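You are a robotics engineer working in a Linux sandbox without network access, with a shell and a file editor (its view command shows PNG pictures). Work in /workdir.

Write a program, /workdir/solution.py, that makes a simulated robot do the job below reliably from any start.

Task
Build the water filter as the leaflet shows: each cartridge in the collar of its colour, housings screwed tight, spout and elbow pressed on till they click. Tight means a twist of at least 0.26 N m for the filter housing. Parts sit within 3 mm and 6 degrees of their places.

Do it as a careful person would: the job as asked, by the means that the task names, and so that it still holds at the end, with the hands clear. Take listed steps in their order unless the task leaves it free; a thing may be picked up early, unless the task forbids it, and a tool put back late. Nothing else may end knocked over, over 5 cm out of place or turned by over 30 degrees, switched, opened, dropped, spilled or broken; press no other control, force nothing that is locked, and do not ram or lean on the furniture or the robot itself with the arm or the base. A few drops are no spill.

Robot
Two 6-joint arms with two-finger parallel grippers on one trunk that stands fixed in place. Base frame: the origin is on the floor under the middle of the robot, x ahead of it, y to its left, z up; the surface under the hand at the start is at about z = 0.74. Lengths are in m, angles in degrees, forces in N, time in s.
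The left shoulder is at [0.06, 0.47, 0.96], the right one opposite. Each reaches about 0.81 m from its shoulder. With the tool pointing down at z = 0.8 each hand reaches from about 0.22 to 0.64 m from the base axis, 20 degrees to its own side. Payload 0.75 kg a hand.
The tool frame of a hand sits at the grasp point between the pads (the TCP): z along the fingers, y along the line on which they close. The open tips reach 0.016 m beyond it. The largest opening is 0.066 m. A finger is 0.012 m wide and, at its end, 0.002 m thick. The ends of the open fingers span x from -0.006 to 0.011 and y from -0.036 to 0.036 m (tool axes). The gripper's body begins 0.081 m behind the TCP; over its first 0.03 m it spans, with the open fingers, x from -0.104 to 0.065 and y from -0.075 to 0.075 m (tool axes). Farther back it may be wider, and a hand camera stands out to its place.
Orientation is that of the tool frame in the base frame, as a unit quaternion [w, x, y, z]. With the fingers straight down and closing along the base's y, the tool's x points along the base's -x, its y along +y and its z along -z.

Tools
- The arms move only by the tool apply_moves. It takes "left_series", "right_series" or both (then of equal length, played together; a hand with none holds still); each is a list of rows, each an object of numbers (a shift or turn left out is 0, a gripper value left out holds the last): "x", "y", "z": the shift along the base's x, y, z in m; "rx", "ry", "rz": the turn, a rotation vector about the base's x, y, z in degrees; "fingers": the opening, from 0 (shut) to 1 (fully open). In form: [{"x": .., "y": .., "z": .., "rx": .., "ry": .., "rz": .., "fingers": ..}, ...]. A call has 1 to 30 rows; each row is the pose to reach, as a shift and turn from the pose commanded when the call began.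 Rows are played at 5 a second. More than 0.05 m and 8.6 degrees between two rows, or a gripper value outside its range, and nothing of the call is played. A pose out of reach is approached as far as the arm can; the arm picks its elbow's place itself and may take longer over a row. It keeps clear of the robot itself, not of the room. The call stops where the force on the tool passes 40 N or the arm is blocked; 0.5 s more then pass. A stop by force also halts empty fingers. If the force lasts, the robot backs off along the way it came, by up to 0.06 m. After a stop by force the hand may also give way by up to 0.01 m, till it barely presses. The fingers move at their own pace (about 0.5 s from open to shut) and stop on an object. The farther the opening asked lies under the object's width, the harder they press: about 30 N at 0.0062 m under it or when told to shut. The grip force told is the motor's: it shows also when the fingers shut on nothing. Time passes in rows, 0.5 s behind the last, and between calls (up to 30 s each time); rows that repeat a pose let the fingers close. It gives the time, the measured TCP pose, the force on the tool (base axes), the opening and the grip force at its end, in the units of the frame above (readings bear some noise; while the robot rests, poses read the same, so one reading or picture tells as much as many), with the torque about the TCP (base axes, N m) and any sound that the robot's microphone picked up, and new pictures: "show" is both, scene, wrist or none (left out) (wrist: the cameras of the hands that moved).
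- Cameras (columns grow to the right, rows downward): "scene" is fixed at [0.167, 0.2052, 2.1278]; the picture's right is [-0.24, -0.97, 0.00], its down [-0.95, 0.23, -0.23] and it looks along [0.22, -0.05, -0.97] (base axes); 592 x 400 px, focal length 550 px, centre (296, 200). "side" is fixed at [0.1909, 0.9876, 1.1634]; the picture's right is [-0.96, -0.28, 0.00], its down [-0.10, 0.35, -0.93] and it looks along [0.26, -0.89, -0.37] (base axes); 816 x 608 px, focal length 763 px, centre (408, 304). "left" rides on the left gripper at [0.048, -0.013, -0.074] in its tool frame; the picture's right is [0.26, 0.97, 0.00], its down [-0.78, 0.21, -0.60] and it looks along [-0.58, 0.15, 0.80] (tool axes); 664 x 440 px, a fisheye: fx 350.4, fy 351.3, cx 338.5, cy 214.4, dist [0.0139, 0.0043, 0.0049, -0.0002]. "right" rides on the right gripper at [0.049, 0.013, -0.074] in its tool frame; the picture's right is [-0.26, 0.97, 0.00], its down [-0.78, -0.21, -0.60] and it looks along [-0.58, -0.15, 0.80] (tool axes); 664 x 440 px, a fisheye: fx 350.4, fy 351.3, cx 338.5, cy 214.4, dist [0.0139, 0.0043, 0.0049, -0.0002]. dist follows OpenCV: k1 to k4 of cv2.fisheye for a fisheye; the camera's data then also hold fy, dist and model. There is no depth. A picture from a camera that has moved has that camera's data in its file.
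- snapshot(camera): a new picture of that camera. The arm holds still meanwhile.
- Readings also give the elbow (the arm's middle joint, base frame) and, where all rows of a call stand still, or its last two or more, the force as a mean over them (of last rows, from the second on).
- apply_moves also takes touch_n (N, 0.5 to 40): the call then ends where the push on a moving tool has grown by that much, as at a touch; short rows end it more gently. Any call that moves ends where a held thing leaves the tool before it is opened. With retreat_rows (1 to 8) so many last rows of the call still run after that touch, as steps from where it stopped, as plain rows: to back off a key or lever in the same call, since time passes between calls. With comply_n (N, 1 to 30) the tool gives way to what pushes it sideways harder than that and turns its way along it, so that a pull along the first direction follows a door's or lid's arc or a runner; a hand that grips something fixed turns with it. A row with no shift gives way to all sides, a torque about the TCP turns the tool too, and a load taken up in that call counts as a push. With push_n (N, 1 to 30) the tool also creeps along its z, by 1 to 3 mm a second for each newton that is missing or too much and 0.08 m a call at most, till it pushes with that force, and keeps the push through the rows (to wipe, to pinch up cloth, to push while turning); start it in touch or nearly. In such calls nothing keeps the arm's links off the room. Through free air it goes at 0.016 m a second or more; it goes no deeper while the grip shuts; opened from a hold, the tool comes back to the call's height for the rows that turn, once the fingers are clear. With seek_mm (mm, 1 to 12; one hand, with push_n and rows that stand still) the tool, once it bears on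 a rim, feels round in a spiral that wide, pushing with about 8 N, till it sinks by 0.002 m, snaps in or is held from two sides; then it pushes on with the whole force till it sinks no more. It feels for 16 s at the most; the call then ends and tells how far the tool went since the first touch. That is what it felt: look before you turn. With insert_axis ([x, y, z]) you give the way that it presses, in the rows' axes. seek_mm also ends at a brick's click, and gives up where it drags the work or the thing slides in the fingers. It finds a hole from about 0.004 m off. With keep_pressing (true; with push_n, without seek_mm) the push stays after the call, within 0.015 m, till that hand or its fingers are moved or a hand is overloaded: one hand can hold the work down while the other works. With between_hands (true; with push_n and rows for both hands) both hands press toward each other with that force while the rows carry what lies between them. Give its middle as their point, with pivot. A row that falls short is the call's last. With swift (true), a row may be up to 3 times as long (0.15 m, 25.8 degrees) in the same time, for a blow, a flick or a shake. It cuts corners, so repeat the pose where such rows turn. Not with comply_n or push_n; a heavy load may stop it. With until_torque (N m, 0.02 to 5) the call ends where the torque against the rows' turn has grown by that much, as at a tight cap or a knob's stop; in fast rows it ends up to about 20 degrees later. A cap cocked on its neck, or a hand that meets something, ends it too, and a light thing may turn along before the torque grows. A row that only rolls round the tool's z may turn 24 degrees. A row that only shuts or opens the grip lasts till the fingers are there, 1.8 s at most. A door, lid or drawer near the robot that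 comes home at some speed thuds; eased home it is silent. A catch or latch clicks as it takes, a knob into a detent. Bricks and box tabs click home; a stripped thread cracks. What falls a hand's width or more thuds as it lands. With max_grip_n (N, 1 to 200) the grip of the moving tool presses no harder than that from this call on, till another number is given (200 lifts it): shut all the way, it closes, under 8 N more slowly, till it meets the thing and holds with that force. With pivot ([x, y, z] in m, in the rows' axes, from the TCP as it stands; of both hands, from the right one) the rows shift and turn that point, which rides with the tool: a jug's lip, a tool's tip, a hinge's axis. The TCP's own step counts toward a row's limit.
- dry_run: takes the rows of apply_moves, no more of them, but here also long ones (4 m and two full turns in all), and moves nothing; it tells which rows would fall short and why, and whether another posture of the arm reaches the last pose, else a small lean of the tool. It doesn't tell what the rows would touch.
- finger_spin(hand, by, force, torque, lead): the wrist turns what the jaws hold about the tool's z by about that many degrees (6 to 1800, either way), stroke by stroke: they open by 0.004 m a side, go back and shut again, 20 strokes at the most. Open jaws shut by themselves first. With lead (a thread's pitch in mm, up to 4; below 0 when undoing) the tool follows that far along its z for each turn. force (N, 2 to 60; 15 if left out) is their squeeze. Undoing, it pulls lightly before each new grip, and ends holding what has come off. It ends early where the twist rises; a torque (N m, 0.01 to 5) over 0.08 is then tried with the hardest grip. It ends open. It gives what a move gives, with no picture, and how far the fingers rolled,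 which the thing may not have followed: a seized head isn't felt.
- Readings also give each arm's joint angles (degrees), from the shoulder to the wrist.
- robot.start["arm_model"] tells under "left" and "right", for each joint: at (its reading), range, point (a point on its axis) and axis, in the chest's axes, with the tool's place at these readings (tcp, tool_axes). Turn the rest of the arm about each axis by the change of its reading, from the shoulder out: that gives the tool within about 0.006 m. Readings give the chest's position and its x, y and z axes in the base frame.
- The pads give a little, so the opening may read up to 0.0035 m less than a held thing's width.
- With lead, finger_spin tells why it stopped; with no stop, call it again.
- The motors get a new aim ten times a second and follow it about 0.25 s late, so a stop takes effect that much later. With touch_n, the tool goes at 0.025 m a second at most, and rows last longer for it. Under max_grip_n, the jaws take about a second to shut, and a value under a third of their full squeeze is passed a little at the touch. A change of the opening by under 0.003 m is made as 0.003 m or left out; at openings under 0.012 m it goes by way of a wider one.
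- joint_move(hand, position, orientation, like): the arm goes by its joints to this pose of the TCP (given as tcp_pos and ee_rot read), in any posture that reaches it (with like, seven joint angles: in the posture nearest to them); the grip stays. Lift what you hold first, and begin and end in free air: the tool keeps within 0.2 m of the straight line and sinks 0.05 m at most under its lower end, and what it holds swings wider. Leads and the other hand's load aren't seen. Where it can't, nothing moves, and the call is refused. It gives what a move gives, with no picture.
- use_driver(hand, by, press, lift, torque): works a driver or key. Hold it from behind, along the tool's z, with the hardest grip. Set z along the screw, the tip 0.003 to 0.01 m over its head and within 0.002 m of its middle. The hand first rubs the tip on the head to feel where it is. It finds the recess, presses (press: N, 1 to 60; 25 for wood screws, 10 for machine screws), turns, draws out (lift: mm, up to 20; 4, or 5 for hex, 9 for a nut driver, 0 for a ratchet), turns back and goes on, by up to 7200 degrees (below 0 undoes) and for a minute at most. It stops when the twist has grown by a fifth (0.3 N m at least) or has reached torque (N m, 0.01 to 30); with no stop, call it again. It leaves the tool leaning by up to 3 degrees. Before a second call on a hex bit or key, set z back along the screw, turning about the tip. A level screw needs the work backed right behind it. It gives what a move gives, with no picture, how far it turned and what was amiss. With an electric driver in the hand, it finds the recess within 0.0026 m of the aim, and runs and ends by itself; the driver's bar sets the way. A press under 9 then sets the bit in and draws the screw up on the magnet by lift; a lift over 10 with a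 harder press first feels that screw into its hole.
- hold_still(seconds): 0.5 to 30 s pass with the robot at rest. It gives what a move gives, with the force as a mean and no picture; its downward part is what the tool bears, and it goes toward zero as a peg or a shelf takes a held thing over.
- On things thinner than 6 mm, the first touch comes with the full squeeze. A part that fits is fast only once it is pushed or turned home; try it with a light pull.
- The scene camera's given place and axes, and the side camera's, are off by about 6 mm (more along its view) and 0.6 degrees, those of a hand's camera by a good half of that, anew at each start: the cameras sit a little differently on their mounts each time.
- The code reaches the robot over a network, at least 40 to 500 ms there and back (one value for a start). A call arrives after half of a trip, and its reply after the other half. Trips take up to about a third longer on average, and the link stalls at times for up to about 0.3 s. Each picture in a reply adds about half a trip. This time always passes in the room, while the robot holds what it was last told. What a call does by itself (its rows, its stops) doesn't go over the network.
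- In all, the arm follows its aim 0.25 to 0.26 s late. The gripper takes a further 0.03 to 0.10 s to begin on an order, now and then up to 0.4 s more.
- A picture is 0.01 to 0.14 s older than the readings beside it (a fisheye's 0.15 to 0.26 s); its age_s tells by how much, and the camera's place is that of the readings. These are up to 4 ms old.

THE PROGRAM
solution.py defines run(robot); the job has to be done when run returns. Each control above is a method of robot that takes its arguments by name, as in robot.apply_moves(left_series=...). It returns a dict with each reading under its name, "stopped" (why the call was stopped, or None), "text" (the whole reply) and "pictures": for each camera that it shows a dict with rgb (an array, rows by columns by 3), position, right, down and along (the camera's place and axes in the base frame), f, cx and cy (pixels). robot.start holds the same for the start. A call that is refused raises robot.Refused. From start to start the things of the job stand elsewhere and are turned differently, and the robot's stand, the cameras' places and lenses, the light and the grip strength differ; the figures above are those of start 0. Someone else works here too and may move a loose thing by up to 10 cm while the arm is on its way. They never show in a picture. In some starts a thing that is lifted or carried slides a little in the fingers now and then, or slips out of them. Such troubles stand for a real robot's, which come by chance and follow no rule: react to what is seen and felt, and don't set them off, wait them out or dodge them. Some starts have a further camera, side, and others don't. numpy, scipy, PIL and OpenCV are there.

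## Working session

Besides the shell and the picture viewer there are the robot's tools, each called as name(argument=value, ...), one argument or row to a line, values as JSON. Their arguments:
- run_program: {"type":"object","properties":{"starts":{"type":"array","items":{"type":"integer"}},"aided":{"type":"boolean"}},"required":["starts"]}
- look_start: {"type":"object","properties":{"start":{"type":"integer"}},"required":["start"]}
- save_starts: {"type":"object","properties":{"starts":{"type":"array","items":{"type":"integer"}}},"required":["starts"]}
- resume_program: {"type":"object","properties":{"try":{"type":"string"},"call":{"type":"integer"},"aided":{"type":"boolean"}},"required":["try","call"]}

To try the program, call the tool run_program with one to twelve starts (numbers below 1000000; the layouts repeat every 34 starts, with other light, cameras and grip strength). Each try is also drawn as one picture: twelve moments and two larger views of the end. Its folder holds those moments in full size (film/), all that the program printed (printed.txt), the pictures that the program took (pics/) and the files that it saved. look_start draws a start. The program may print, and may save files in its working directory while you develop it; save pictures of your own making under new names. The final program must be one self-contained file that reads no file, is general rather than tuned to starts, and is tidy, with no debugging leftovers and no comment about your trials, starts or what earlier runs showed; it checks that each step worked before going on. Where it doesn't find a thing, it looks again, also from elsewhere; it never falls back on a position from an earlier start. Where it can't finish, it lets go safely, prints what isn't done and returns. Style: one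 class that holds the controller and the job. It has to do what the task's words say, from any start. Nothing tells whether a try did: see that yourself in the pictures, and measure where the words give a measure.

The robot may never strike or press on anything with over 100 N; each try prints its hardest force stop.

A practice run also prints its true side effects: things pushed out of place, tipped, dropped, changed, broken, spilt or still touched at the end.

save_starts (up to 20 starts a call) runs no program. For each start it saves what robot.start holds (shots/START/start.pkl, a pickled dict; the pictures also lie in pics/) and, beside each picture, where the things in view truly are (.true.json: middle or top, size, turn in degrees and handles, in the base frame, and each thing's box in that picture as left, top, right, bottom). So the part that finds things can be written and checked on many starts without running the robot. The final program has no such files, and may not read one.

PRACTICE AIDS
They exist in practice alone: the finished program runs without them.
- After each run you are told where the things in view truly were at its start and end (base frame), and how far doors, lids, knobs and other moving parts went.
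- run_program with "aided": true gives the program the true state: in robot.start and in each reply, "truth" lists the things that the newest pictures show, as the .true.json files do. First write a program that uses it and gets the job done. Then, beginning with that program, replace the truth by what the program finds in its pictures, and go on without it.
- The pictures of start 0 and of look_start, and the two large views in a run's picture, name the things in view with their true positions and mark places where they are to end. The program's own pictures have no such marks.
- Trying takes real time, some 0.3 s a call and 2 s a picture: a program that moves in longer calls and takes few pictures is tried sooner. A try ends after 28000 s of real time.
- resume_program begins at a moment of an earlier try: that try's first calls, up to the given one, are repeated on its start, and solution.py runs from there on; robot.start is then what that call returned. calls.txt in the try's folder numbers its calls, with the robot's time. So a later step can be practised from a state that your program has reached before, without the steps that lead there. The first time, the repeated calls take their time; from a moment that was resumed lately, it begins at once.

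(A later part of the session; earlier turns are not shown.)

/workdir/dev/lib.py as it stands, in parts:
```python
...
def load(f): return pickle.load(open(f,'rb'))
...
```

```bash
cd /workdir && cat dev/lib.py dev/base0.py dev/kin0.py dev/t5.py dev/t7.py && cat solution.py | tail -80
```

```text
import glob,pickle,sys,time,json
sys.path.insert(0,'/workdir/dev')
for _f in sorted(glob.glob('/workdir/src/*.py')): exec(compile(open(_f).read(),_f,'exec'))
from mont import mont
from lay import things
from scipy.optimize import least_squares
np.set_printoptions(precision=2,suppress=True,linewidth=200)
def load(f): return pickle.load(open(f,'rb'))
def draw(v,items,z=2,crop=None,spacing=.012):
    im=cv2.resize(v.picture['rgb'][...,::-1],None,fx=z,fy=z,interpolation=cv2.INTER_CUBIC); U=[]
    for it in items:
        uv=project(v,apply(it[1],outline(it[0],it[1],v.pose[:3,3],spacing=spacing)[0])); U.append(uv)
        for u in uv: cv2.circle(im,tuple((((u+.5)*z-.5)*16).round().clip(-1e6,1e6).astype(int).tolist()),12,it[2] if len(it)>2 else (0,255,0),-1,cv2.LINE_AA,4)
    if crop:
        u=U[0]; c=(u.min(0)+u.max(0))/2*z; im=cv2.warpAffine(im,np.float32([[1,0,round(crop[0]/2-c[0])],[0,1,round(crop[1]/2-c[1])]]),crop)
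    return im
SH={'housing seal':SEAL,'centring ring':RING,'filter housing':HOUSING,'inlet elbow':ELBOW,'sediment cartridge':CARTRIDGES['yellow'],'carbon cartridge':CARTRIDGES['black'],'resin cartridge':CARTRIDGES['orange'],'filter base':BASE}
def tpose(t):
    T=frame([*t['centre'][:2],.74],rot(t['yaw']*DEG*Z))
    return T@frame([0,-.0075,0]) if 'elbow' in t['name'] else T

def spose(t,flip):
    return None
import numpy as np, pickle, time, cv2
from scipy.spatial.transform import Rotation as Rot
np.set_printoptions(precision=4,suppress=True,linewidth=200)
DOWN=np.diag([-1.,1,-1])
def rz(a): return Rot.from_euler('z',a,degrees=True).as_matrix()
def ry(a): return Rot.from_euler('y',a,degrees=True).as_matrix()
def rx(a): return Rot.from_euler('x',a,degrees=True).as_matrix()
def tool(yaw=0,tilt=0,az=None):
    az=yaw if az is None else az
    return rz(az)@ry(-tilt)@rz(yaw-az)@DOWN
class B:
    def __init__(s,robot):
        s.r=robot; s.last=robot.start; s.log=[]; s.n=0
    def pose(s,h):
        q=s.last[h+'_ee_rot']
        return np.array(s.last[h+'_tcp_pos']),Rot.from_quat([q[1],q[2],q[3],q[0]]).as_matrix()
    def call(s,name,**kw):
        t=time.time()
        r=getattr(s.r,name)(**kw)
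        if 'left_tcp_pos' in r or 'right_tcp_pos' in r: s.last={**s.last,**r}
        s.log.append((name,kw,{k:v for k,v in r.items() if k!='pictures'},time.time()-t))
        return r
    def move(s,h,p=None,R=None,fingers=None,step=0.04,turn=8,hold=0,**kw):
        p0,R0=s.pose(h)
        d=np.zeros(3) if p is None else np.array(p)-p0
        w=np.zeros(3) if R is None else Rot.from_matrix(R@R0.T).as_rotvec(degrees=True)
        return s.rel(h,d,w,fingers,step,turn,hold,**kw)
    def rel(s,h,d=(0,0,0),w=(0,0,0),fingers=None,step=0.04,turn=8,hold=0,**kw):
        d=np.array(d,float); w=np.array(w,float)
        n=max(1,int(np.ceil(max(np.linalg.norm(d)/step,np.linalg.norm(w)/turn))))
        rows=[]
        for k in list(range(1,n+1))+[n]*hold:
            row=dict(zip(('x','y','z','rx','ry','rz'),map(float,np.r_[d,w]*k/n)))
            if fingers is not None: row['fingers']=float(fingers)
            rows.append(row)
        return s.call('apply_moves',**{h+'_series':rows},**kw)
    def err(s,h,p,R):
        p0,R0=s.pose(h)
        return (p0-p)*1000,Rot.from_matrix(R0@R.T).as_rotvec(degrees=True)
    def snap(s,cam,tag=''):
        r=s.call('snapshot',camera=cam)
        c=dict(r['pictures'][cam]); c['state']={k:v for k,v in s.last.items() if k not in('pictures','arm_model')}; c['truth']=r.get('truth'); c['cam']=cam
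        pickle.dump(c,open(f'v{s.n:03d}_{cam}_{tag}.pkl','wb')); s.n+=1
        return c
    def save(s): pickle.dump(s.log,open('log.pkl','wb'))
class Chain:
    def __init__(s,start,h):
        m=start['arm_model'][h]; k=[0,1,3,4,5,6]; chest=np.array(start['chest position'])
        s.at=np.radians(m['at'])[k]; s.pt=np.array(m['point'])[k]+chest; s.ax=unit(np.array(m['axis'])[k]); s.rng=np.radians(m['range'])[k]
        s.tool=frame(np.array(m['tcp'])+chest,Rotation.from_matrix(np.array(m['tool_axes']).T).as_matrix())
    def fk(s,q,jac=False):
        T=np.eye(4); A=[];Pp=[]
        for i in range(6):
            A.append(T[:3,:3]@s.ax[i]); Pp.append(apply(T,s.pt[i]))
            T=T@moved(np.eye(4),turn=s.ax[i]*(q[i]-s.at[i]),about=s.pt[i])
        T=T@s.tool
        if jac: A=np.array(A); return T,np.vstack([np.cross(A,T[:3,3]-np.array(Pp)).T,A.T]),np.array(Pp)
        return T
    def ik(s,T,q):
        q=np.array(q,float)
        for _ in range(30):
            C,J,_p=s.fk(q,True); g=gap(C,T)
            if norm(g)<1e-7: break
            d=np.linalg.solve(J.T@J+1e-6*np.eye(6),J.T@g); q+=d*min(1,.3/abs(d).max())
        return q
def rd(r,h):
    q=r[h+'_ee_rot']; return frame(r[h+'_tcp_pos'],Rotation.from_quat(q[1:]+q[:1]).as_matrix())
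def rq(r,h): return np.radians(r[h+'_joint angles'])[[0,1,3,4,5,6]]
exec(open('/workdir/dev/v0.py').read()); exec(open('/workdir/dev/kin0.py').read())
F=pickle.load(open('dev/fits2.pkl','rb'))
import sys
for d in ('runs/005_start2/','runs/005_start7/','runs/005_start10/'):
  st=pickle.load(open(d+'start.pkl','rb')); log=pickle.load(open(d+'log.pkl','rb'))
  for h in('left','right'):
    ch=Chain(st,h); D=[]
    for f,(T,W) in F.items():
        if f.startswith(d) and h in f:
            c=pickle.load(open(f,'rb')); cam=frame(c['position'],Rotation.from_matrix(np.column_stack([c['right'],c['down'],c['along']])).as_matrix())
            tl=rd(c['state'],h); D.append((ch.ik(tl,rq(c['state'],h)),inv(tl)@cam,T,W))
    def res(x,mode):
        out=[]
        for q,M,T,W in D:
            Tt,J,Pp=ch.fk(q,True); 
            tau=np.array([sum(m*np.cross(P-Pp[i],-Z)@J[3:,i] for j,m,P in((1,.8,(Pp[1]+Pp[2])/2),(2,.7,Pp[3]),(4,.75,Pp[5])) if j>=i) for i in range(6)])*9.81
            dq=x[:6].copy(); dq[1:5]+=x[12:16]*tau[1:5]
            T=T.copy(); T[:3,3]=(T[:3,3]+T[:3,2]*.026)*(1+x[16]/100)-T[:3,2]*.026
            g=gap(ch.fk(q+dq*DEG),moved(W,x[17:20]*MM,x[20]*DEG*Z)@inv(T)@inv(moved(M,x[6:9]*MM,x[9:12]*DEG)))
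            out.append(g/[MM,MM,MM,DEG,DEG,DEG])
        return np.array(out)
    for mode in(0,1):
        sig=np.r_[[3]*6,[3]*3,[.35]*3,[1e-4+mode*1.]*4,1,.3,.3,3,.3]
        r=least_squares(lambda x:np.r_[(res(x,mode)/[.5,.5,.5,.15,.15,.15]).ravel(),x/sig],np.zeros(21),loss='soft_l1'); R=res(r.x,mode)
        print(d[9:],h,'rms',R.std(0),'d',r.x[:6],'m',r.x[6:12],'c',r.x[12:16],'s',r.x[16:])
exec(open('/workdir/dev/v0.py').read()); exec(open('/workdir/dev/kin0.py').read())
import sys; sys.path.insert(0,'dev'); from mont import mont
G=[]
for s in range(34):
    d=pickle.load(open(f'shots/{s}/start.pkl','rb'))
    for h in('left','right'): G.append([(d['pictures'][h],rd(d,h),d[h+'_grip_width'])])
for d in('2','7','10'):
    for h in('left','right'):
        cs=[pickle.load(open(f,'rb')) for f in sorted(glob.glob(f'runs/005_start{d}/v*{h}_fin.pkl'))[:3]]
        G.append([(c,rd(c['state'],h),c['state'][h+'_grip_width']) for c in cs])
V=np.array([[5,1.3,16],[17,21,-38],[5,.3,16],[-5,.3,16.4],[-22,4.5,-45.]])
LINES=[(0,1,.03,.8,24),(2,3,.15,.85,8),(3,4,.03,.9,24)]
def pts(V,w):
    P=[];Tn=[]
    for sg in(1,-1):
        U=(V*MM+Y*w/2)*[1,sg,1]
        for a,b,t0,t1,n in LINES: P.append(U[a]+np.linspace(t0,t1,n)[:,None]*(U[b]-U[a])); Tn.append(np.tile((U[b]-U[a])*sg*(1 if a==0 else -1),(n,1)))
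    return np.vstack(P),np.vstack(Tn)
mounts=[None]*len(G)
for it,L in enumerate((12,6,3,2)):
    obs=[]; ims=[]
    for gi,g in enumerate(G):
        for c,tl,w in g:
            pic=Picture(c); M0=inv(tl)@pic.pose; P,Tn=pts(V,w); N=unit(np.cross(P-M0[:3,3],Tn)); 
            if N[0,2]<0: N=-N
            if mounts[gi] is None:
                s=np.arange(-12,12.1,1.)*MM; D=np.stack(np.meshgrid(s,s,s),-1).reshape(-1,1,3); m=cv2.GaussianBlur(pic.like('black'),(0,0),3)
                sc=sum(-sg*pic.sample(m,pic.project(apply(inv(M0),P+sg*N*MM-D))).sum(1) for sg in(-1,1)); mounts[gi]=np.r_[D[sc.argmax(),0]/MM,0,0,0]
            T=inv(moved(M0,mounts[gi][:3]*MM,mounts[gi][3:]*DEG)); e,n,ok=measure(pic,T,P,N,np.array(['black']*len(P)),L)
            pic.rgb=pic.lin=pic.maps=pic.hue=pic.sat=pic.lum=None; obs.append((gi,pic,M0,w,e,n,ok))
            if gi%9==0:
                im=c['rgb'][...,::-1].copy(); [cv2.circle(im,tuple(u.round().astype(int).tolist()),1,(0,255,0),-1) for u in pic.project(apply(T,P))[ok]]; ims.append(im)
    for _ in range(3):
        H=np.zeros((15+6*len(G),)*2); b=np.zeros(len(H)); allr=[]
        for gi,pic,M0,w,e,n,ok in obs:
            f=lambda x:((pic.project(apply(inv(moved(M0,x[15:18]*MM,x[18:]*DEG)),pts(x[:15].reshape(5,3),w)[0]))-e)*n).sum(1)[ok]
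            x=np.r_[V.ravel(),mounts[gi]]; r=f(x); J=np.array([(f(x+d)-r)/.001 for d in np.eye(21)*.001]).T; wt=1/(1+(r/(L/5))**2); ix=np.r_[:15,15+6*gi:21+6*gi]
            H[np.ix_(ix,ix)]+=J.T*wt@J; b[ix]+=J.T*wt@r; allr+=list(r)
        pr=np.r_[np.zeros(15),np.tile(1/np.array([3.5]*3+[.33]*3)**2,len(G))]; x=np.r_[V.ravel(),np.ravel(mounts)]
        x-=np.linalg.solve(H+np.diag(pr+np.r_[np.ones(15)*.3,np.zeros(6*len(G))]),b+pr*x); V=x[:15].reshape(5,3); mounts=list(x[15:].reshape(-1,6))
    print(np.median(np.abs(allr)),V.round(2).tolist(),np.mean(mounts,0),np.std(mounts,0),np.abs(mounts).max(0))
print(np.array(mounts)[[4,5,14,15,20,21]],np.array(mounts[-6:])); mont(ims,3,'dev/a.png',.6)
    def rel(s,h,d=(0,0,0),w=(0,0,0),fingers=None,step=0.04,turn=8,hold=0,**kw):
        d=np.array(d,float); w=np.array(w,float)
        n=max(1,int(np.ceil(max(np.linalg.norm(d)/step,np.linalg.norm(w)/turn))))
        rows=[]
        for k in list(range(1,n+1))+[n]*hold:
            row=dict(zip(('x','y','z','rx','ry','rz'),map(float,np.r_[d,w]*k/n)))
            if fingers is not None: row['fingers']=float(fingers)
            rows.append(row)
        return s.call('apply_moves',**{h+'_series':rows},**kw)
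    def err(s,h,p,R):
        p0,R0=s.pose(h)
        return (p0-p)*1000,Rot.from_matrix(R0@R.T).as_rotvec(degrees=True)
    def snap(s,cam,tag=''):
        r=s.call('snapshot',camera=cam)
        c=dict(r['pictures'][cam]); c['state']={k:v for k,v in s.last.items() if k not in('pictures','arm_model')}; c['truth']=r.get('truth'); c['cam']=cam
        pickle.dump(c,open(f'v{s.n:03d}_{cam}_{tag}.pkl','wb')); s.n+=1
        return c
    def save(s): pickle.dump(s.log,open('log.pkl','wb'))
class Chain:
    def __init__(s,start,h):
        m=start['arm_model'][h]; k=[0,1,3,4,5,6]; chest=np.array(start['chest position'])
        s.at=np.radians(m['at'])[k]; s.pt=np.array(m['point'])[k]+chest; s.ax=unit(np.array(m['axis'])[k]); s.rng=np.radians(m['range'])[k]
        s.tool=frame(np.array(m['tcp'])+chest,Rotation.from_matrix(np.array(m['tool_axes']).T).as_matrix())
    def fk(s,q,jac=False):
        T=np.eye(4); A=[];Pp=[]
        for i in range(6):
            A.append(T[:3,:3]@s.ax[i]); Pp.append(apply(T,s.pt[i]))
            T=T@moved(np.eye(4),turn=s.ax[i]*(q[i]-s.at[i]),about=s.pt[i])
        T=T@s.tool
        if jac: A=np.array(A); return T,np.vstack([np.cross(A,T[:3,3]-np.array(Pp)).T,A.T]),np.array(Pp)
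        return T
    def ik(s,T,q):
        q=np.array(q,float)
        for _ in range(30):
            C,J,_p=s.fk(q,True); g=gap(C,T)
            if norm(g)<1e-7: break
            d=np.linalg.solve(J.T@J+1e-6*np.eye(6),J.T@g); q+=d*min(1,.3/abs(d).max())
        return q
def rd(r,h):
    q=r[h+'_ee_rot']; return frame(r[h+'_tcp_pos'],Rotation.from_quat(q[1:]+q[:1]).as_matrix())
def rq(r,h): return np.radians(r[h+'_joint angles'])[[0,1,3,4,5,6]]
def run(robot):
    b=B(robot); H=('left','right'); ch={h:Chain(robot.start,h) for h in H}
    pickle.dump({k:v for k,v in robot.start.items() if k!='pictures'},open('start.pkl','wb'))
    for h in H: print(gap(ch[h].fk(rq(b.last,h)),rd(b.last,h)))
    cmd={h:ch[h].tool for h in H}
    def go(hold=0,**T):
        G={h:gap(cmd[h],T[h]) for h in T}; n=max(int(np.ceil(max(norm(g[:3])/.045,norm(g[3:])/DEG/8,1))) for g in G.values())
        r=b.call('apply_moves',**{h+'_series':[dict(zip(('x','y','z','rx','ry','rz'),map(float,g*[1,1,1,1/DEG,1/DEG,1/DEG]*k/n))) for k in list(range(1,n+1))+[n]*hold] for h,g in G.items()})
        cmd.update(T); b.log[-1][2]['cmd']=dict(cmd); return r
    try:
        B0=np.array([t for t in robot.start['truth'] if t['name']=='filter base'][0]['centre'])
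        go(left=frame([.42,.3,.98],tool(-20)),right=frame([.42,-.2,.98],tool(20)))
        q0={h:ch[h].ik(cmd[h],rq(b.last,h)) for h in H}
        for a in [0,0,.5,1,1.5,2,2.5,3,3,3,2.5,2,1.5,1,.5,0,-.5,-1,-1.5,-2,-2,4,4,4,-2,-2,-2,0,0]:
            r=go(**{h:ch[h].fk(q0[h]+a*DEG*np.array([1,1,-1,1,1,1])) for h in H})
            print('%4.1f'%a,*[np.round((ch[h].ik(rd(r,h),q0[h])-q0[h])/DEG*[1,1,-1,1,1,1],2) for h in H],r['clock'])
        r=b.call('hold_still',seconds=10); print(*[np.round((ch[h].ik(rd(r,h),q0[h])-q0[h])/DEG*[1,1,-1,1,1,1],2) for h in H])
        rng=np.random.default_rng(1)
        for h,sg in(('left',1),('right',-1)):
            o=H[(sg+1)//2]; go(**{o:frame([.3,-sg*.47,1.0],tool(0))})
            az=np.degrees(np.arctan2(B0[1]-sg*.47,B0[0]-.06))
            for k in range(22):
                for _ in range(1000):
                    yaw=az+140*np.sin(k/22*2*np.pi); R=tool(yaw,rng.uniform(0,45),az+rng.uniform(-50,50))
                    look=R@unit(np.array([-.3,0,.9])); z=rng.uniform(.9,1.0); cam=R@[.048,0,-.074]
                    if look[2]>-.6: continue
                    p=B0+[rng.uniform(-.02,.02),rng.uniform(-.06,.06),0]+look*(z+cam[2]-.77)/look[2]-cam
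                    if norm(p-R[:,2]*.2-[.06,sg*.47,.96])<.585: break
                else: continue
                r=go(hold=2,**{h:frame(p,R)})
                print(h,k,r['stopped'],np.round((ch[h].ik(rd(r,h),rq(r,h))-ch[h].ik(cmd[h],rq(r,h)))/DEG,2),np.round((ch[h].ik(rd(r,h),rq(r,h))-rq(r,h))/DEG,2))
                b.snap(h)
            go(**{h:frame([.3,sg*.3,1.0],tool(0))})
        go(left=frame([.42,.3,.93],tool(-20)),right=frame([.42,-.2,.93],tool(20)))
        for f in(1,.7,.4,.15,0):
            r=b.call('apply_moves',left_series=[dict(fingers=f)]*3,right_series=[dict(fingers=f)]*3); print(f,r['left_grip_width'],r['right_grip_width'],r['left_grip_force'])
            b.snap('left','fin'); b.snap('right','fin')
    finally:
        b.save()
```

View /workdir/start0/pics/000_side.png

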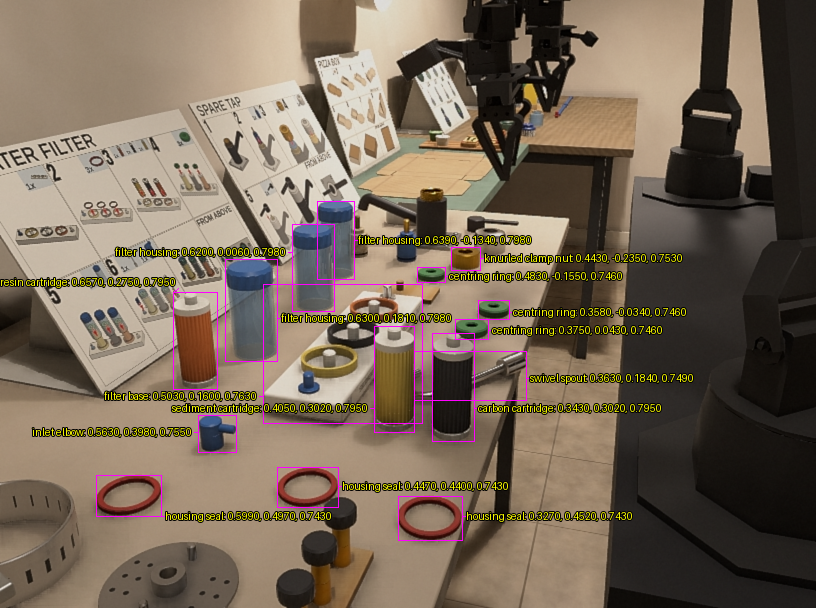

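View /workdir/start0/pics/000_scene.png

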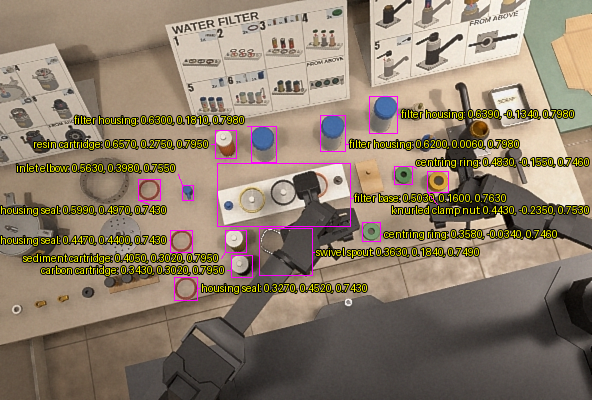

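```bash
cd /workdir && cat dev/v0.py dev/lay.py dev/t10.py dev/mont.py; python3 -c "
import pickle
d=pickle.load(open('shots/0/start.pkl','rb'))
print(d.keys()); print(d['arm_model']); print(d['text'] if 'text' in d else '')
"; cat shots/0/pics/*scene.true.json | head -c 3000
```

```text
exec(open('/workdir/dev/a_geom0.py').read())
import pickle,glob
from scipy.optimize import least_squares
np.set_printoptions(precision=2,suppress=True,linewidth=200)
HUES={'red':(32,0.76),'orange':(56,0.9),'yellow':(80,0.75),'green':(164,0.45),'blue':(236,0.8)}
class Picture:
    def __init__(s,c):
        s.c=c; s.rgb=cv2.GaussianBlur(c['rgb'].astype(np.float32),(0,0),0.7)
        R=np.column_stack([c['right'],c['down'],c['along']]); s.pose=frame(c['position'],Rotation.from_matrix(R).as_matrix())
        px=s.rgb[::4,::4].reshape(-1,3); l=px.mean(1); ref=np.median(px[l>0.6*np.percentile(l,85)],0)
        L=np.log((s.rgb+10)/(ref+10))+np.array([.05,0,-.08],np.float32); a=L[...,0]-L[...,1]; b=(L[...,0]+L[...,1])/2-L[...,2]
        s.sat=np.hypot(a,b); s.hue=np.arctan2(b,a); s.lum=(s.rgb/ref).max(2); s.maps={}; s.lin=cv2.GaussianBlur((c['rgb'].astype(np.float32)/255)**2.2*255,(0,0),0.7)
    def like(s,col):
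        if col not in s.maps:
            if col in HUES:
                h,sat=HUES[col]; m=ramp(abs(wrap(s.hue-h*DEG))/DEG,*((18,9) if h<100 else (40,20)))*ramp(s.sat,.25*sat,.75*sat)
            elif col=='black': m=ramp(s.lum,.75,.35)*ramp(s.sat,.45,.3)
            elif col=='white': m=ramp(s.lum,.7,1.2)*ramp(s.sat,.4,.15)
            s.maps[col]=m.astype(np.float32)
        return s.maps[col]
    def project(s,P):
        c=s.c; x,y,z=np.moveaxis(P,-1,0)
        if 'dist' in c:
            r=np.hypot(x,y)+1e-12; th=np.arctan2(r,z); k=th*np.polyval([*c['dist'][::-1],1],th*th)/r
        else: k=1/z
        return np.stack([c['cx']+c['f']*k*x,c['cy']+c.get('fy',c['f'])*k*y],-1)-OFF
    def sample(s,m,uv):
        u=uv.reshape(-1,uv.shape[-2],2).astype(np.float32)
        return cv2.remap(m,u,None,cv2.INTER_LINEAR,borderMode=cv2.BORDER_REPLICATE).reshape(uv.shape[:-1]+m.shape[2:])
OFF=0.0
def outline(shape,T,spacing=0.012,eps=0.003):
    eye=inv(T)[:3,3]; out=[]
    P,Tn,I=[],[],[]
    for i,t in enumerate(shape):
        p,tn=t.rims(eye,spacing); P.append(p); Tn.append(tn); I.append(np.full(len(p),i))
    P,Tn,I=np.vstack(P),np.vstack(Tn),np.concatenate(I)
    d=unit(P-eye); N=unit(np.cross(d,Tn)); names=np.array([t.colour for t in shape]+['none'])
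    def seen(e):
        h=np.array([t.hit(eye,d+e*N) for t in shape]+[np.full(len(d),9.)]); return names[h.argmin(0)],h.min(0)
    (a,da),(b,db)=seen(1e-4),seen(-1e-4); a2,b2=seen(eps)[0],seen(-eps)[0]
    own=names[I]; keep=(a!=b)&((a==own)|(b==own))&(a==a2)&(b==b2)&(np.minimum(da,db)>norm(P-eye)-0.003)
    N=np.where((a==own)[:,None],-N,N)
    return P[keep],N[keep],own[keep],np.where(a==own,b,a)[keep]
def measure(pic,T,P,N,own,L):
    Pc=apply(T,P); uv=pic.project(Pc); tn=unit(pic.project(Pc+1e-4*np.cross(N@T[:3,:3].T,unit(Pc)))-uv); n=np.c_[-tn[:,1],tn[:,0]]
    n*=np.sign(((pic.project(apply(T,P+1e-4*N))-uv)*n).sum(1))[:,None]
    t=np.arange(-L-3,L+3.1,.5); g=uv[:,None]+t[None,:,None]*n[:,None]
    rgb=sum(pic.sample(pic.lin,g+k*tn[:,None]) for k in(-1.2,0,1.2))/3
    m=np.zeros(g.shape[:2])
    for c in set(own): m[own==c]=pic.sample(pic.like(c),g[own==c])
    step=(m[:,:-12]+m[:,2:-10]-m[:,10:-2]-m[:,12:])/2
    gr=norm(rgb[:,2:]-rgb[:,:-2])
    sc=np.clip(step,0,.6)*np.sqrt(gr[:,5:-5])*(1-.3*(t[6:-6]/L)**2)
    k=sc.argmax(1); r=np.arange(len(k)); j=k+5
    j=j+np.array([gr[r,j+o] for o in(-2,-1,0,1,2)]).argmax(0)-2
    y0,y1,y2=gr[r,j-2],gr[r,j],gr[r,j+2]; off=t[j+1]+np.clip(.5*(y0-y2)/(y0-2*y1+y2-1e-6),-1,1)
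    e=uv+off[:,None]*n; h,w=pic.lum.shape
    ok=(step[r,k]>.25)&(y1>2)&(e>3).all(1)&(e<[w-4,h-4]).all(1)
    return e,n,ok
def coarse(pic,T,P,N,own,span=70):
    Pc=apply(T,P); Nc=N@T[:3,:3].T*norm(Pc)[:,None]*0.008; best=(-9,None); c=Pc.mean(0)
    s=np.arange(-span,span+1,3)/350; sub=slice(None,None,max(1,len(P)//150))
    bl={k:cv2.GaussianBlur(pic.like(k),(0,0),1.5) for k in set(own)}
    e1=unit(np.cross(c,Y)); e2=unit(np.cross(c,e1)); W=np.array([a*e1+b*e2 for a in s for b in s]); Rs=Rotation.from_rotvec(W).as_matrix()
    for roll in(-4,-2,0,2,4):
      for sc in(-.06,0,.06):
        M=moved(np.eye(4),c*sc,unit(c)*roll*DEG); tot=0
        for k in bl:
            q=own[sub]==k
            if q.any():
              for sg in(-1,1): tot=tot-sg*pic.sample(bl[k],pic.project(np.einsum('rij,nj->rni',Rs,apply(M,(Pc+sg*Nc)[sub][q])))).sum(1)
        i=tot.argmax()
        if tot[i]>best[0]: best=(tot[i],frame(axes=Rs[i])@M@T)
    return best[1]
def fit(pic,shape,T,Ls=(10,6,3,2),dof=6):
    for L in Ls:
        P,N,own,oth=outline(shape,T); k=own!='white'; P,N,own=P[k],N[k],own[k]; e,n,ok=measure(pic,T,P,N,own,L)
        f=lambda x:((pic.project(apply(moved(T,x[:3]*MM,x[3:]*DEG),P[ok]))-e[ok])*n[ok]).sum(1)
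        r=least_squares(f,np.zeros(6),loss='cauchy',f_scale=L/5); T=moved(T,r.x[:3]*MM,r.x[3:]*DEG)
    return T,r.fun,e[ok]
def draw(pic,items,z=2):
    im=cv2.resize(pic.c['rgb'][...,::-1],None,fx=z,fy=z,interpolation=cv2.INTER_CUBIC)
    for shape,T in items:
        for u in pic.project(apply(T,outline(shape,T)[0])): cv2.circle(im,tuple((((u+.5)*z-.5)*16).round().astype(int).tolist()),14,(0,255,0),-1,cv2.LINE_AA,4)
    return im
def base(p):
    sp,ro,ri,rc,z0,z1,zc,xi,rf,zf,rs,zs=p; S=[]
    for c,x in zip(('yellow','black','orange'),(-sp,0,sp)):
        S+=[upright(c,z0,zc,ro,ri,x),upright(c,zc,z1,ro,rc,x),upright('white',z0,z0+18,7,0,x)]
    return S+[upright('blue',z0,zf,rf,0,-xi),upright('blue',zf,zs,rs,0,-xi)]
P0=np.array([83,33.4,28.8,31.3,26,37,35.5,144.7,12,29.3,6,44.8])
import json,glob,pickle,numpy as np
def things(s):
    T={}
    out=[]
    for f in glob.glob(f'/workdir/shots/{s}/pics/*.true.json'):
        for t in json.load(open(f))['things']:
            k=(t['name'],tuple(t.get('centre',t.get('top',[0]))))
            if k not in T: T[k]=t; out.append(t)
    return out
if __name__=='__main__':
    import collections
    by=collections.defaultdict(list)
    for s in range(34):
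        T=things(s)
        d=pickle.load(open(f'/workdir/shots/{s}/start.pkl','rb'))
        for t in T: by[t['name']].append(t)
        b=[t for t in T if t['name']=='filter base'][0]
        sp=[t for t in T if t['name']=='swivel spout']
        el=[t for t in T if t['name']=='inlet elbow']
        print(s,len(T),'side' in d['pictures'],b['centre'],b['yaw'],'| sp',[(t['centre'],t['yaw'],t['tilt']) for t in sp],'| el',[(t['centre'][:2],t['yaw'],t['tilt']) for t in el], d['pictures']['scene']['position'].round(2),d['pictures']['scene']['f'])
    for n,v in by.items():
        c=np.array([t['centre'] for t in v]); print(n,len(v),c.min(0),c.max(0),set(tuple(t['size']) for t in v),set(t['tilt'] for t in v))
exec(open('/workdir/dev/lib.py').read())
import collections
UP=[np.eye(4)]; turns=lambda T,n:[frame(axes=rot(a*Z))@T for a in np.arange(n)*2*np.pi/n]
SP=[r for f in(-1,1) for r in turns(frame([0,0,.008],rot(f*93*DEG*Y))@frame([0,.015,-.08]),72)]
R=collections.defaultdict(list); W=collections.defaultdict(list); ims=[]; tm=collections.Counter()
for s in range(34):
    c=load(f'shots/{s}/start.pkl')['pictures']['scene']; v=make_view(c,camera_pose(c)); T=things(s)
    for n,S in list(SH.items())[:-1]+[('swivel spout',SPOUT)]:
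        t0=time.time(); tr=np.array([t['centre'][:2] for t in T if t['name']==n])
        f=search(v,S,SP if 'spout' in n else turns(np.eye(4),12) if 'elbow' in n else UP,BENCH,BENCH_REACH,len(tr)+1,margin=.012 if 'spout' in n else .005); tm[n]+=time.time()-t0
        for sc,p in f: (R if norm(tr-p[:2,3]).min()<.04 else W)[n].append((round(sc,2),s))
        if 'spout' in n: im=draw(v,[(S,f[0][1])],2,(200,200),.005); cv2.putText(im,'%d %.2f %.2f'%(s,f[0][0],f[1][0]),(4,16),0,.5,(0,255,255),2); ims.append(im)
for n in R: print(n,round(tm[n]/34,2),len(R[n]),np.percentile([r[0] for r in R[n]],[0,10,25,50,90]),sorted(W[n])[::-1][:6])
mont(ims,9,'dev/a.png')
import cv2, numpy as np, sys
def mont(files, cols, out, scale=1.0, labels=None):
    ims=[cv2.imread(f) if isinstance(f,str) else f for f in files]
    h=max(i.shape[0] for i in ims); w=max(i.shape[1] for i in ims)
    rows=(len(ims)+cols-1)//cols
    M=np.zeros((rows*h,cols*w,3),np.uint8)
    for k,i in enumerate(ims):
        i=i.copy()
        if labels: cv2.putText(i,str(labels[k]),(4,16),0,0.55,(0,255,255),2)
        M[k//cols*h:k//cols*h+i.shape[0],k%cols*w:k%cols*w+i.shape[1]]=i
    if scale!=1: M=cv2.resize(M,None,fx=scale,fy=scale,interpolation=cv2.INTER_AREA if scale<1 else cv2.INTER_CUBIC)
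    cv2.imwrite(out,M)
if __name__=='__main__':
    out,cols,scale=sys.argv[1:4]
    fs=sys.argv[4:]
    mont(fs,int(cols),out,float(scale),[f[-28:] for f in fs])
dict_keys(['stopped', 'text', 'clock', 'left_tcp_pos', 'left_ee_rot', 'left_contact_force', 'left_moment', 'left_grip_width', 'left_grip_force', 'left_joint angles', 'left_elbow', 'right_tcp_pos', 'right_ee_rot', 'right_contact_force', 'right_moment', 'right_grip_width', 'right_grip_force', 'right_joint angles', 'right_elbow', 'chest position', 'chest axes', 'pictures', 'arm_model'])
{'left': {'at': [52.36, 19.28, 0.0, 77.08, 0.05, 85.0, 52.12], 'range': [[-175.0, 175.0], [-104.0, 70.0], [0.0, 0.0], [2.0, 178.0], [-175.0, 175.0], [-105.0, 126.0], [-175.0, 175.0]], 'point': [[0.06, 0.47, -0.0481], [0.06, 0.47, 0.0], [0.06, 0.47, 0.0], [0.1548, 0.347, 0.2635], [0.2762, 0.1896, 0.2413], [0.3369, 0.1109, 0.2302], [0.3353, 0.1129, 0.1255]], 'axis': [[0.0, 0.0, -1.0], [0.7919, 0.6107, 0.0], [0.0, 0.0, 0.0], [0.7919, 0.6107, 0.0], [-0.6069, 0.787, 0.1109], [0.7918, 0.6107, -0.0008], [0.0152, -0.0184, 0.9997]], 'slides': [False, False, False, False, False, False, False], 'tcp': [0.3339, 0.1146, 0.0306], 'tool_axes': [[-0.9999, 0.0033, 0.0145], [0.0035, 0.9998, 0.0183], [-0.0144, 0.0184, -0.9997]]}, 'right': {'at': [50.39, 8.45, 0.0, 84.59, 0.01, 88.11, 50.09], 'range': [[-175.0, 175.0], [-104.0, 70.0], [0.0, 0.0], [2.0, 178.0], [-175.0, 175.0], [-105.0, 126.0], [-175.0, 175.0]], 'point': [[0.06, -0.47, -0.048], [0.06, -0.47, 0.0], [0.06, -0.47, 0.0], [0.1257, -0.3907, 0.288], [0.253, -0.2368, 0.2774], [0.3167, -0.1599, 0.2721], [0.3153, -0.1615, 0.1674]], 'axis': [[0.0, 0.0, 1.0], [-0.7704, 0.6376, 0.0], [0.0, 0.0, 0.0], [-0.7704, 0.6376, 0.0], [0.6367, 0.7693, -0.053], [-0.7704, 0.6376, 0.0002], [-0.013, -0.0154, -0.9998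]], 'slides': [False, False, False, False, False, False, False], 'tcp': [0.3141, -0.1629, 0.0724], 'tool_axes': [[-0.9999, -0.0044, 0.0123], [-0.0046, 0.9999, -0.0153], [-0.0122, -0.0154, -0.9998]]}}
clock: 0.0
left_tcp_pos: [0.3339, 0.1147, 0.9905]
left_ee_rot: [-0.007, 0.002, 1.0, 0.01]
left_contact_force: [-0.9, 0.6, -0.1]
left_moment: [-0.02, 0.03, -0.01]
left_grip_width: 0.066
left_grip_force: 0.1
left_joint angles: [52.4, 19.3, 0.0, 77.1, 0.0, 85.0, 52.1]
left_elbow: [0.155, 0.347, 1.2242]
right_tcp_pos: [0.314, -0.1628, 1.0325]
right_ee_rot: [-0.006, -0.003, 1.0, -0.008]
right_contact_force: [-0.4, 0.4, -0.3]
right_moment: [-0.01, 0.02, 0.02]
right_grip_width: 0.066
right_grip_force: 0.1
right_joint angles: [50.4, 8.5, 0.0, 84.6, 0.0, 88.1, 50.1]
right_elbow: [0.126, -0.3908, 1.248]
chest position: [-0.0001, -0.0002, 0.9599]
chest axes: [[1.0, 0.0, 0.0], [0.0, 1.0, 0.0], [0.0, 0.0, 1.0]]
{"time_s": 0.0, "things": [{"name": "filter base", "centre": [0.503, 0.16, 0.763], "size": [0.33, 0.092, 0.046], "yaw": -90.0, "tilt": 0, "foot_top_z": [0.74, 0.786], "box": [217, 163, 350, 226]}, {"name": "housing seal", "centre": [0.327, 0.452, 0.743], "size": [0.056, 0.056, 0.006], "yaw": 111.0, "tilt": 0, "foot_top_z": [0.74, 0.746], "box": [174, 277, 197, 300]}, {"name": "sediment cartridge", "centre": [0.405, 0.302, 0.795], "size": [0.041, 0.041, 0.111], "yaw": -4.0, "tilt": 0, "foot_top_z": [0.74, 0.851], "box": [225, 230, 246, 252]}, {"name": "centring ring", "centre": [0.375, 0.043, 0.746], "size": [0.046, 0.046, 0.012], "yaw": 58.0, "tilt": 0, "foot_top_z": [0.74, 0.752]}, {"name": "housing seal", "centre": [0.599, 0.497, 0.743], "size": [0.056, 0.056, 0.006], "yaw": 178.0, "tilt": 0, "foot_top_z": [0.74, 0.746], "box": [138, 179, 160, 200]}, {"name": "carbon cartridge",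 "centre": [0.343, 0.302, 0.795], "size": [0.041, 0.041, 0.111], "yaw": -14.0, "tilt": 0, "foot_top_z": [0.74, 0.851], "box": [231, 255, 252, 277]}, {"name": "centring ring", "centre": [0.483, -0.155, 0.746], "size": [0.046, 0.046, 0.012], "yaw": 77.0, "tilt": 0, "foot_top_z": [0.74, 0.752], "box": [394, 166, 412, 184]}, {"name": "housing seal", "centre": [0.447, 0.44, 0.743], "size": [0.056, 0.056, 0.006], "yaw": 61.0, "tilt": 0, "foot_top_z": [0.74, 0.746], "box": [170, 230, 192, 252]}, {"name": "resin cartridge", "centre": [0.657, 0.275, 0.795], "size": [0.041, 0.041, 0.111], "yaw": 30.0, "tilt": 0, "foot_top_z": [0.74, 0.851], "box": [215, 130, 236, 158]}, {"name": "centring ring", "centre": [0.358, -0.034, 0.746], "size": [0.046, 0.046, 0.012], "yaw": 64.0, "tilt": 0, "foot_top_z": [0.74, 0.752], "box": [362, 222, 380, 241]}, {"name": "filter housing", "centre": [0.63, 0.181, 0.798], "size": [0.056, 0.056, 0.117], "yaw": -70.0, "tilt": 0, "foot_top_z": [0.74, 0.857], "box": [251, 126, 276, 162]}, {"name": "filter housing", "centre": [0.62, 0.006, 0.798], "size": [0.056, 0.056, 0.117], "yaw": 48.0, "tilt": 0, "foot_top_z": [0.74, 0.857], "box": [320, 115, 345, 151]}, {"name": "filter housing", "centre": [0.639, -0.134, 0.798], "size": [0.056, 0.056, 0.117], "yaw": 41.0, "tilt": 0, "foot_top_z": [0.74, 0.857], "box": [369, 96, 397, 133]}, {"name": "inlet elbow", "centre": [0.563, 0.398, 0.755], "size": [0.023, 0.038, 0.03], "yaw": 92.0, "tilt": 0, "foot_top_z": [0.74, 0.77], "box": [182, 185, 193, 200]}, {"name": "swivel spout", "centre": [0.363, 0.184, 0.749], "size": [0.023, 0.073, 0.156], "yaw": -128.0, "tilt": 93, "foot_top_z": [0.733, 0.765], "box": [259, 228, 312, 275]}, {"name": "knurled clamp nut", "centre": [0.443, -0.235, 0.753], "size": [0.049, 0.049, 0.025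], "yaw": -90.0, "tilt": 0, "foot_top_z": [0.74, 0.765], "box": [427, 171, 448, 192]}]}
```

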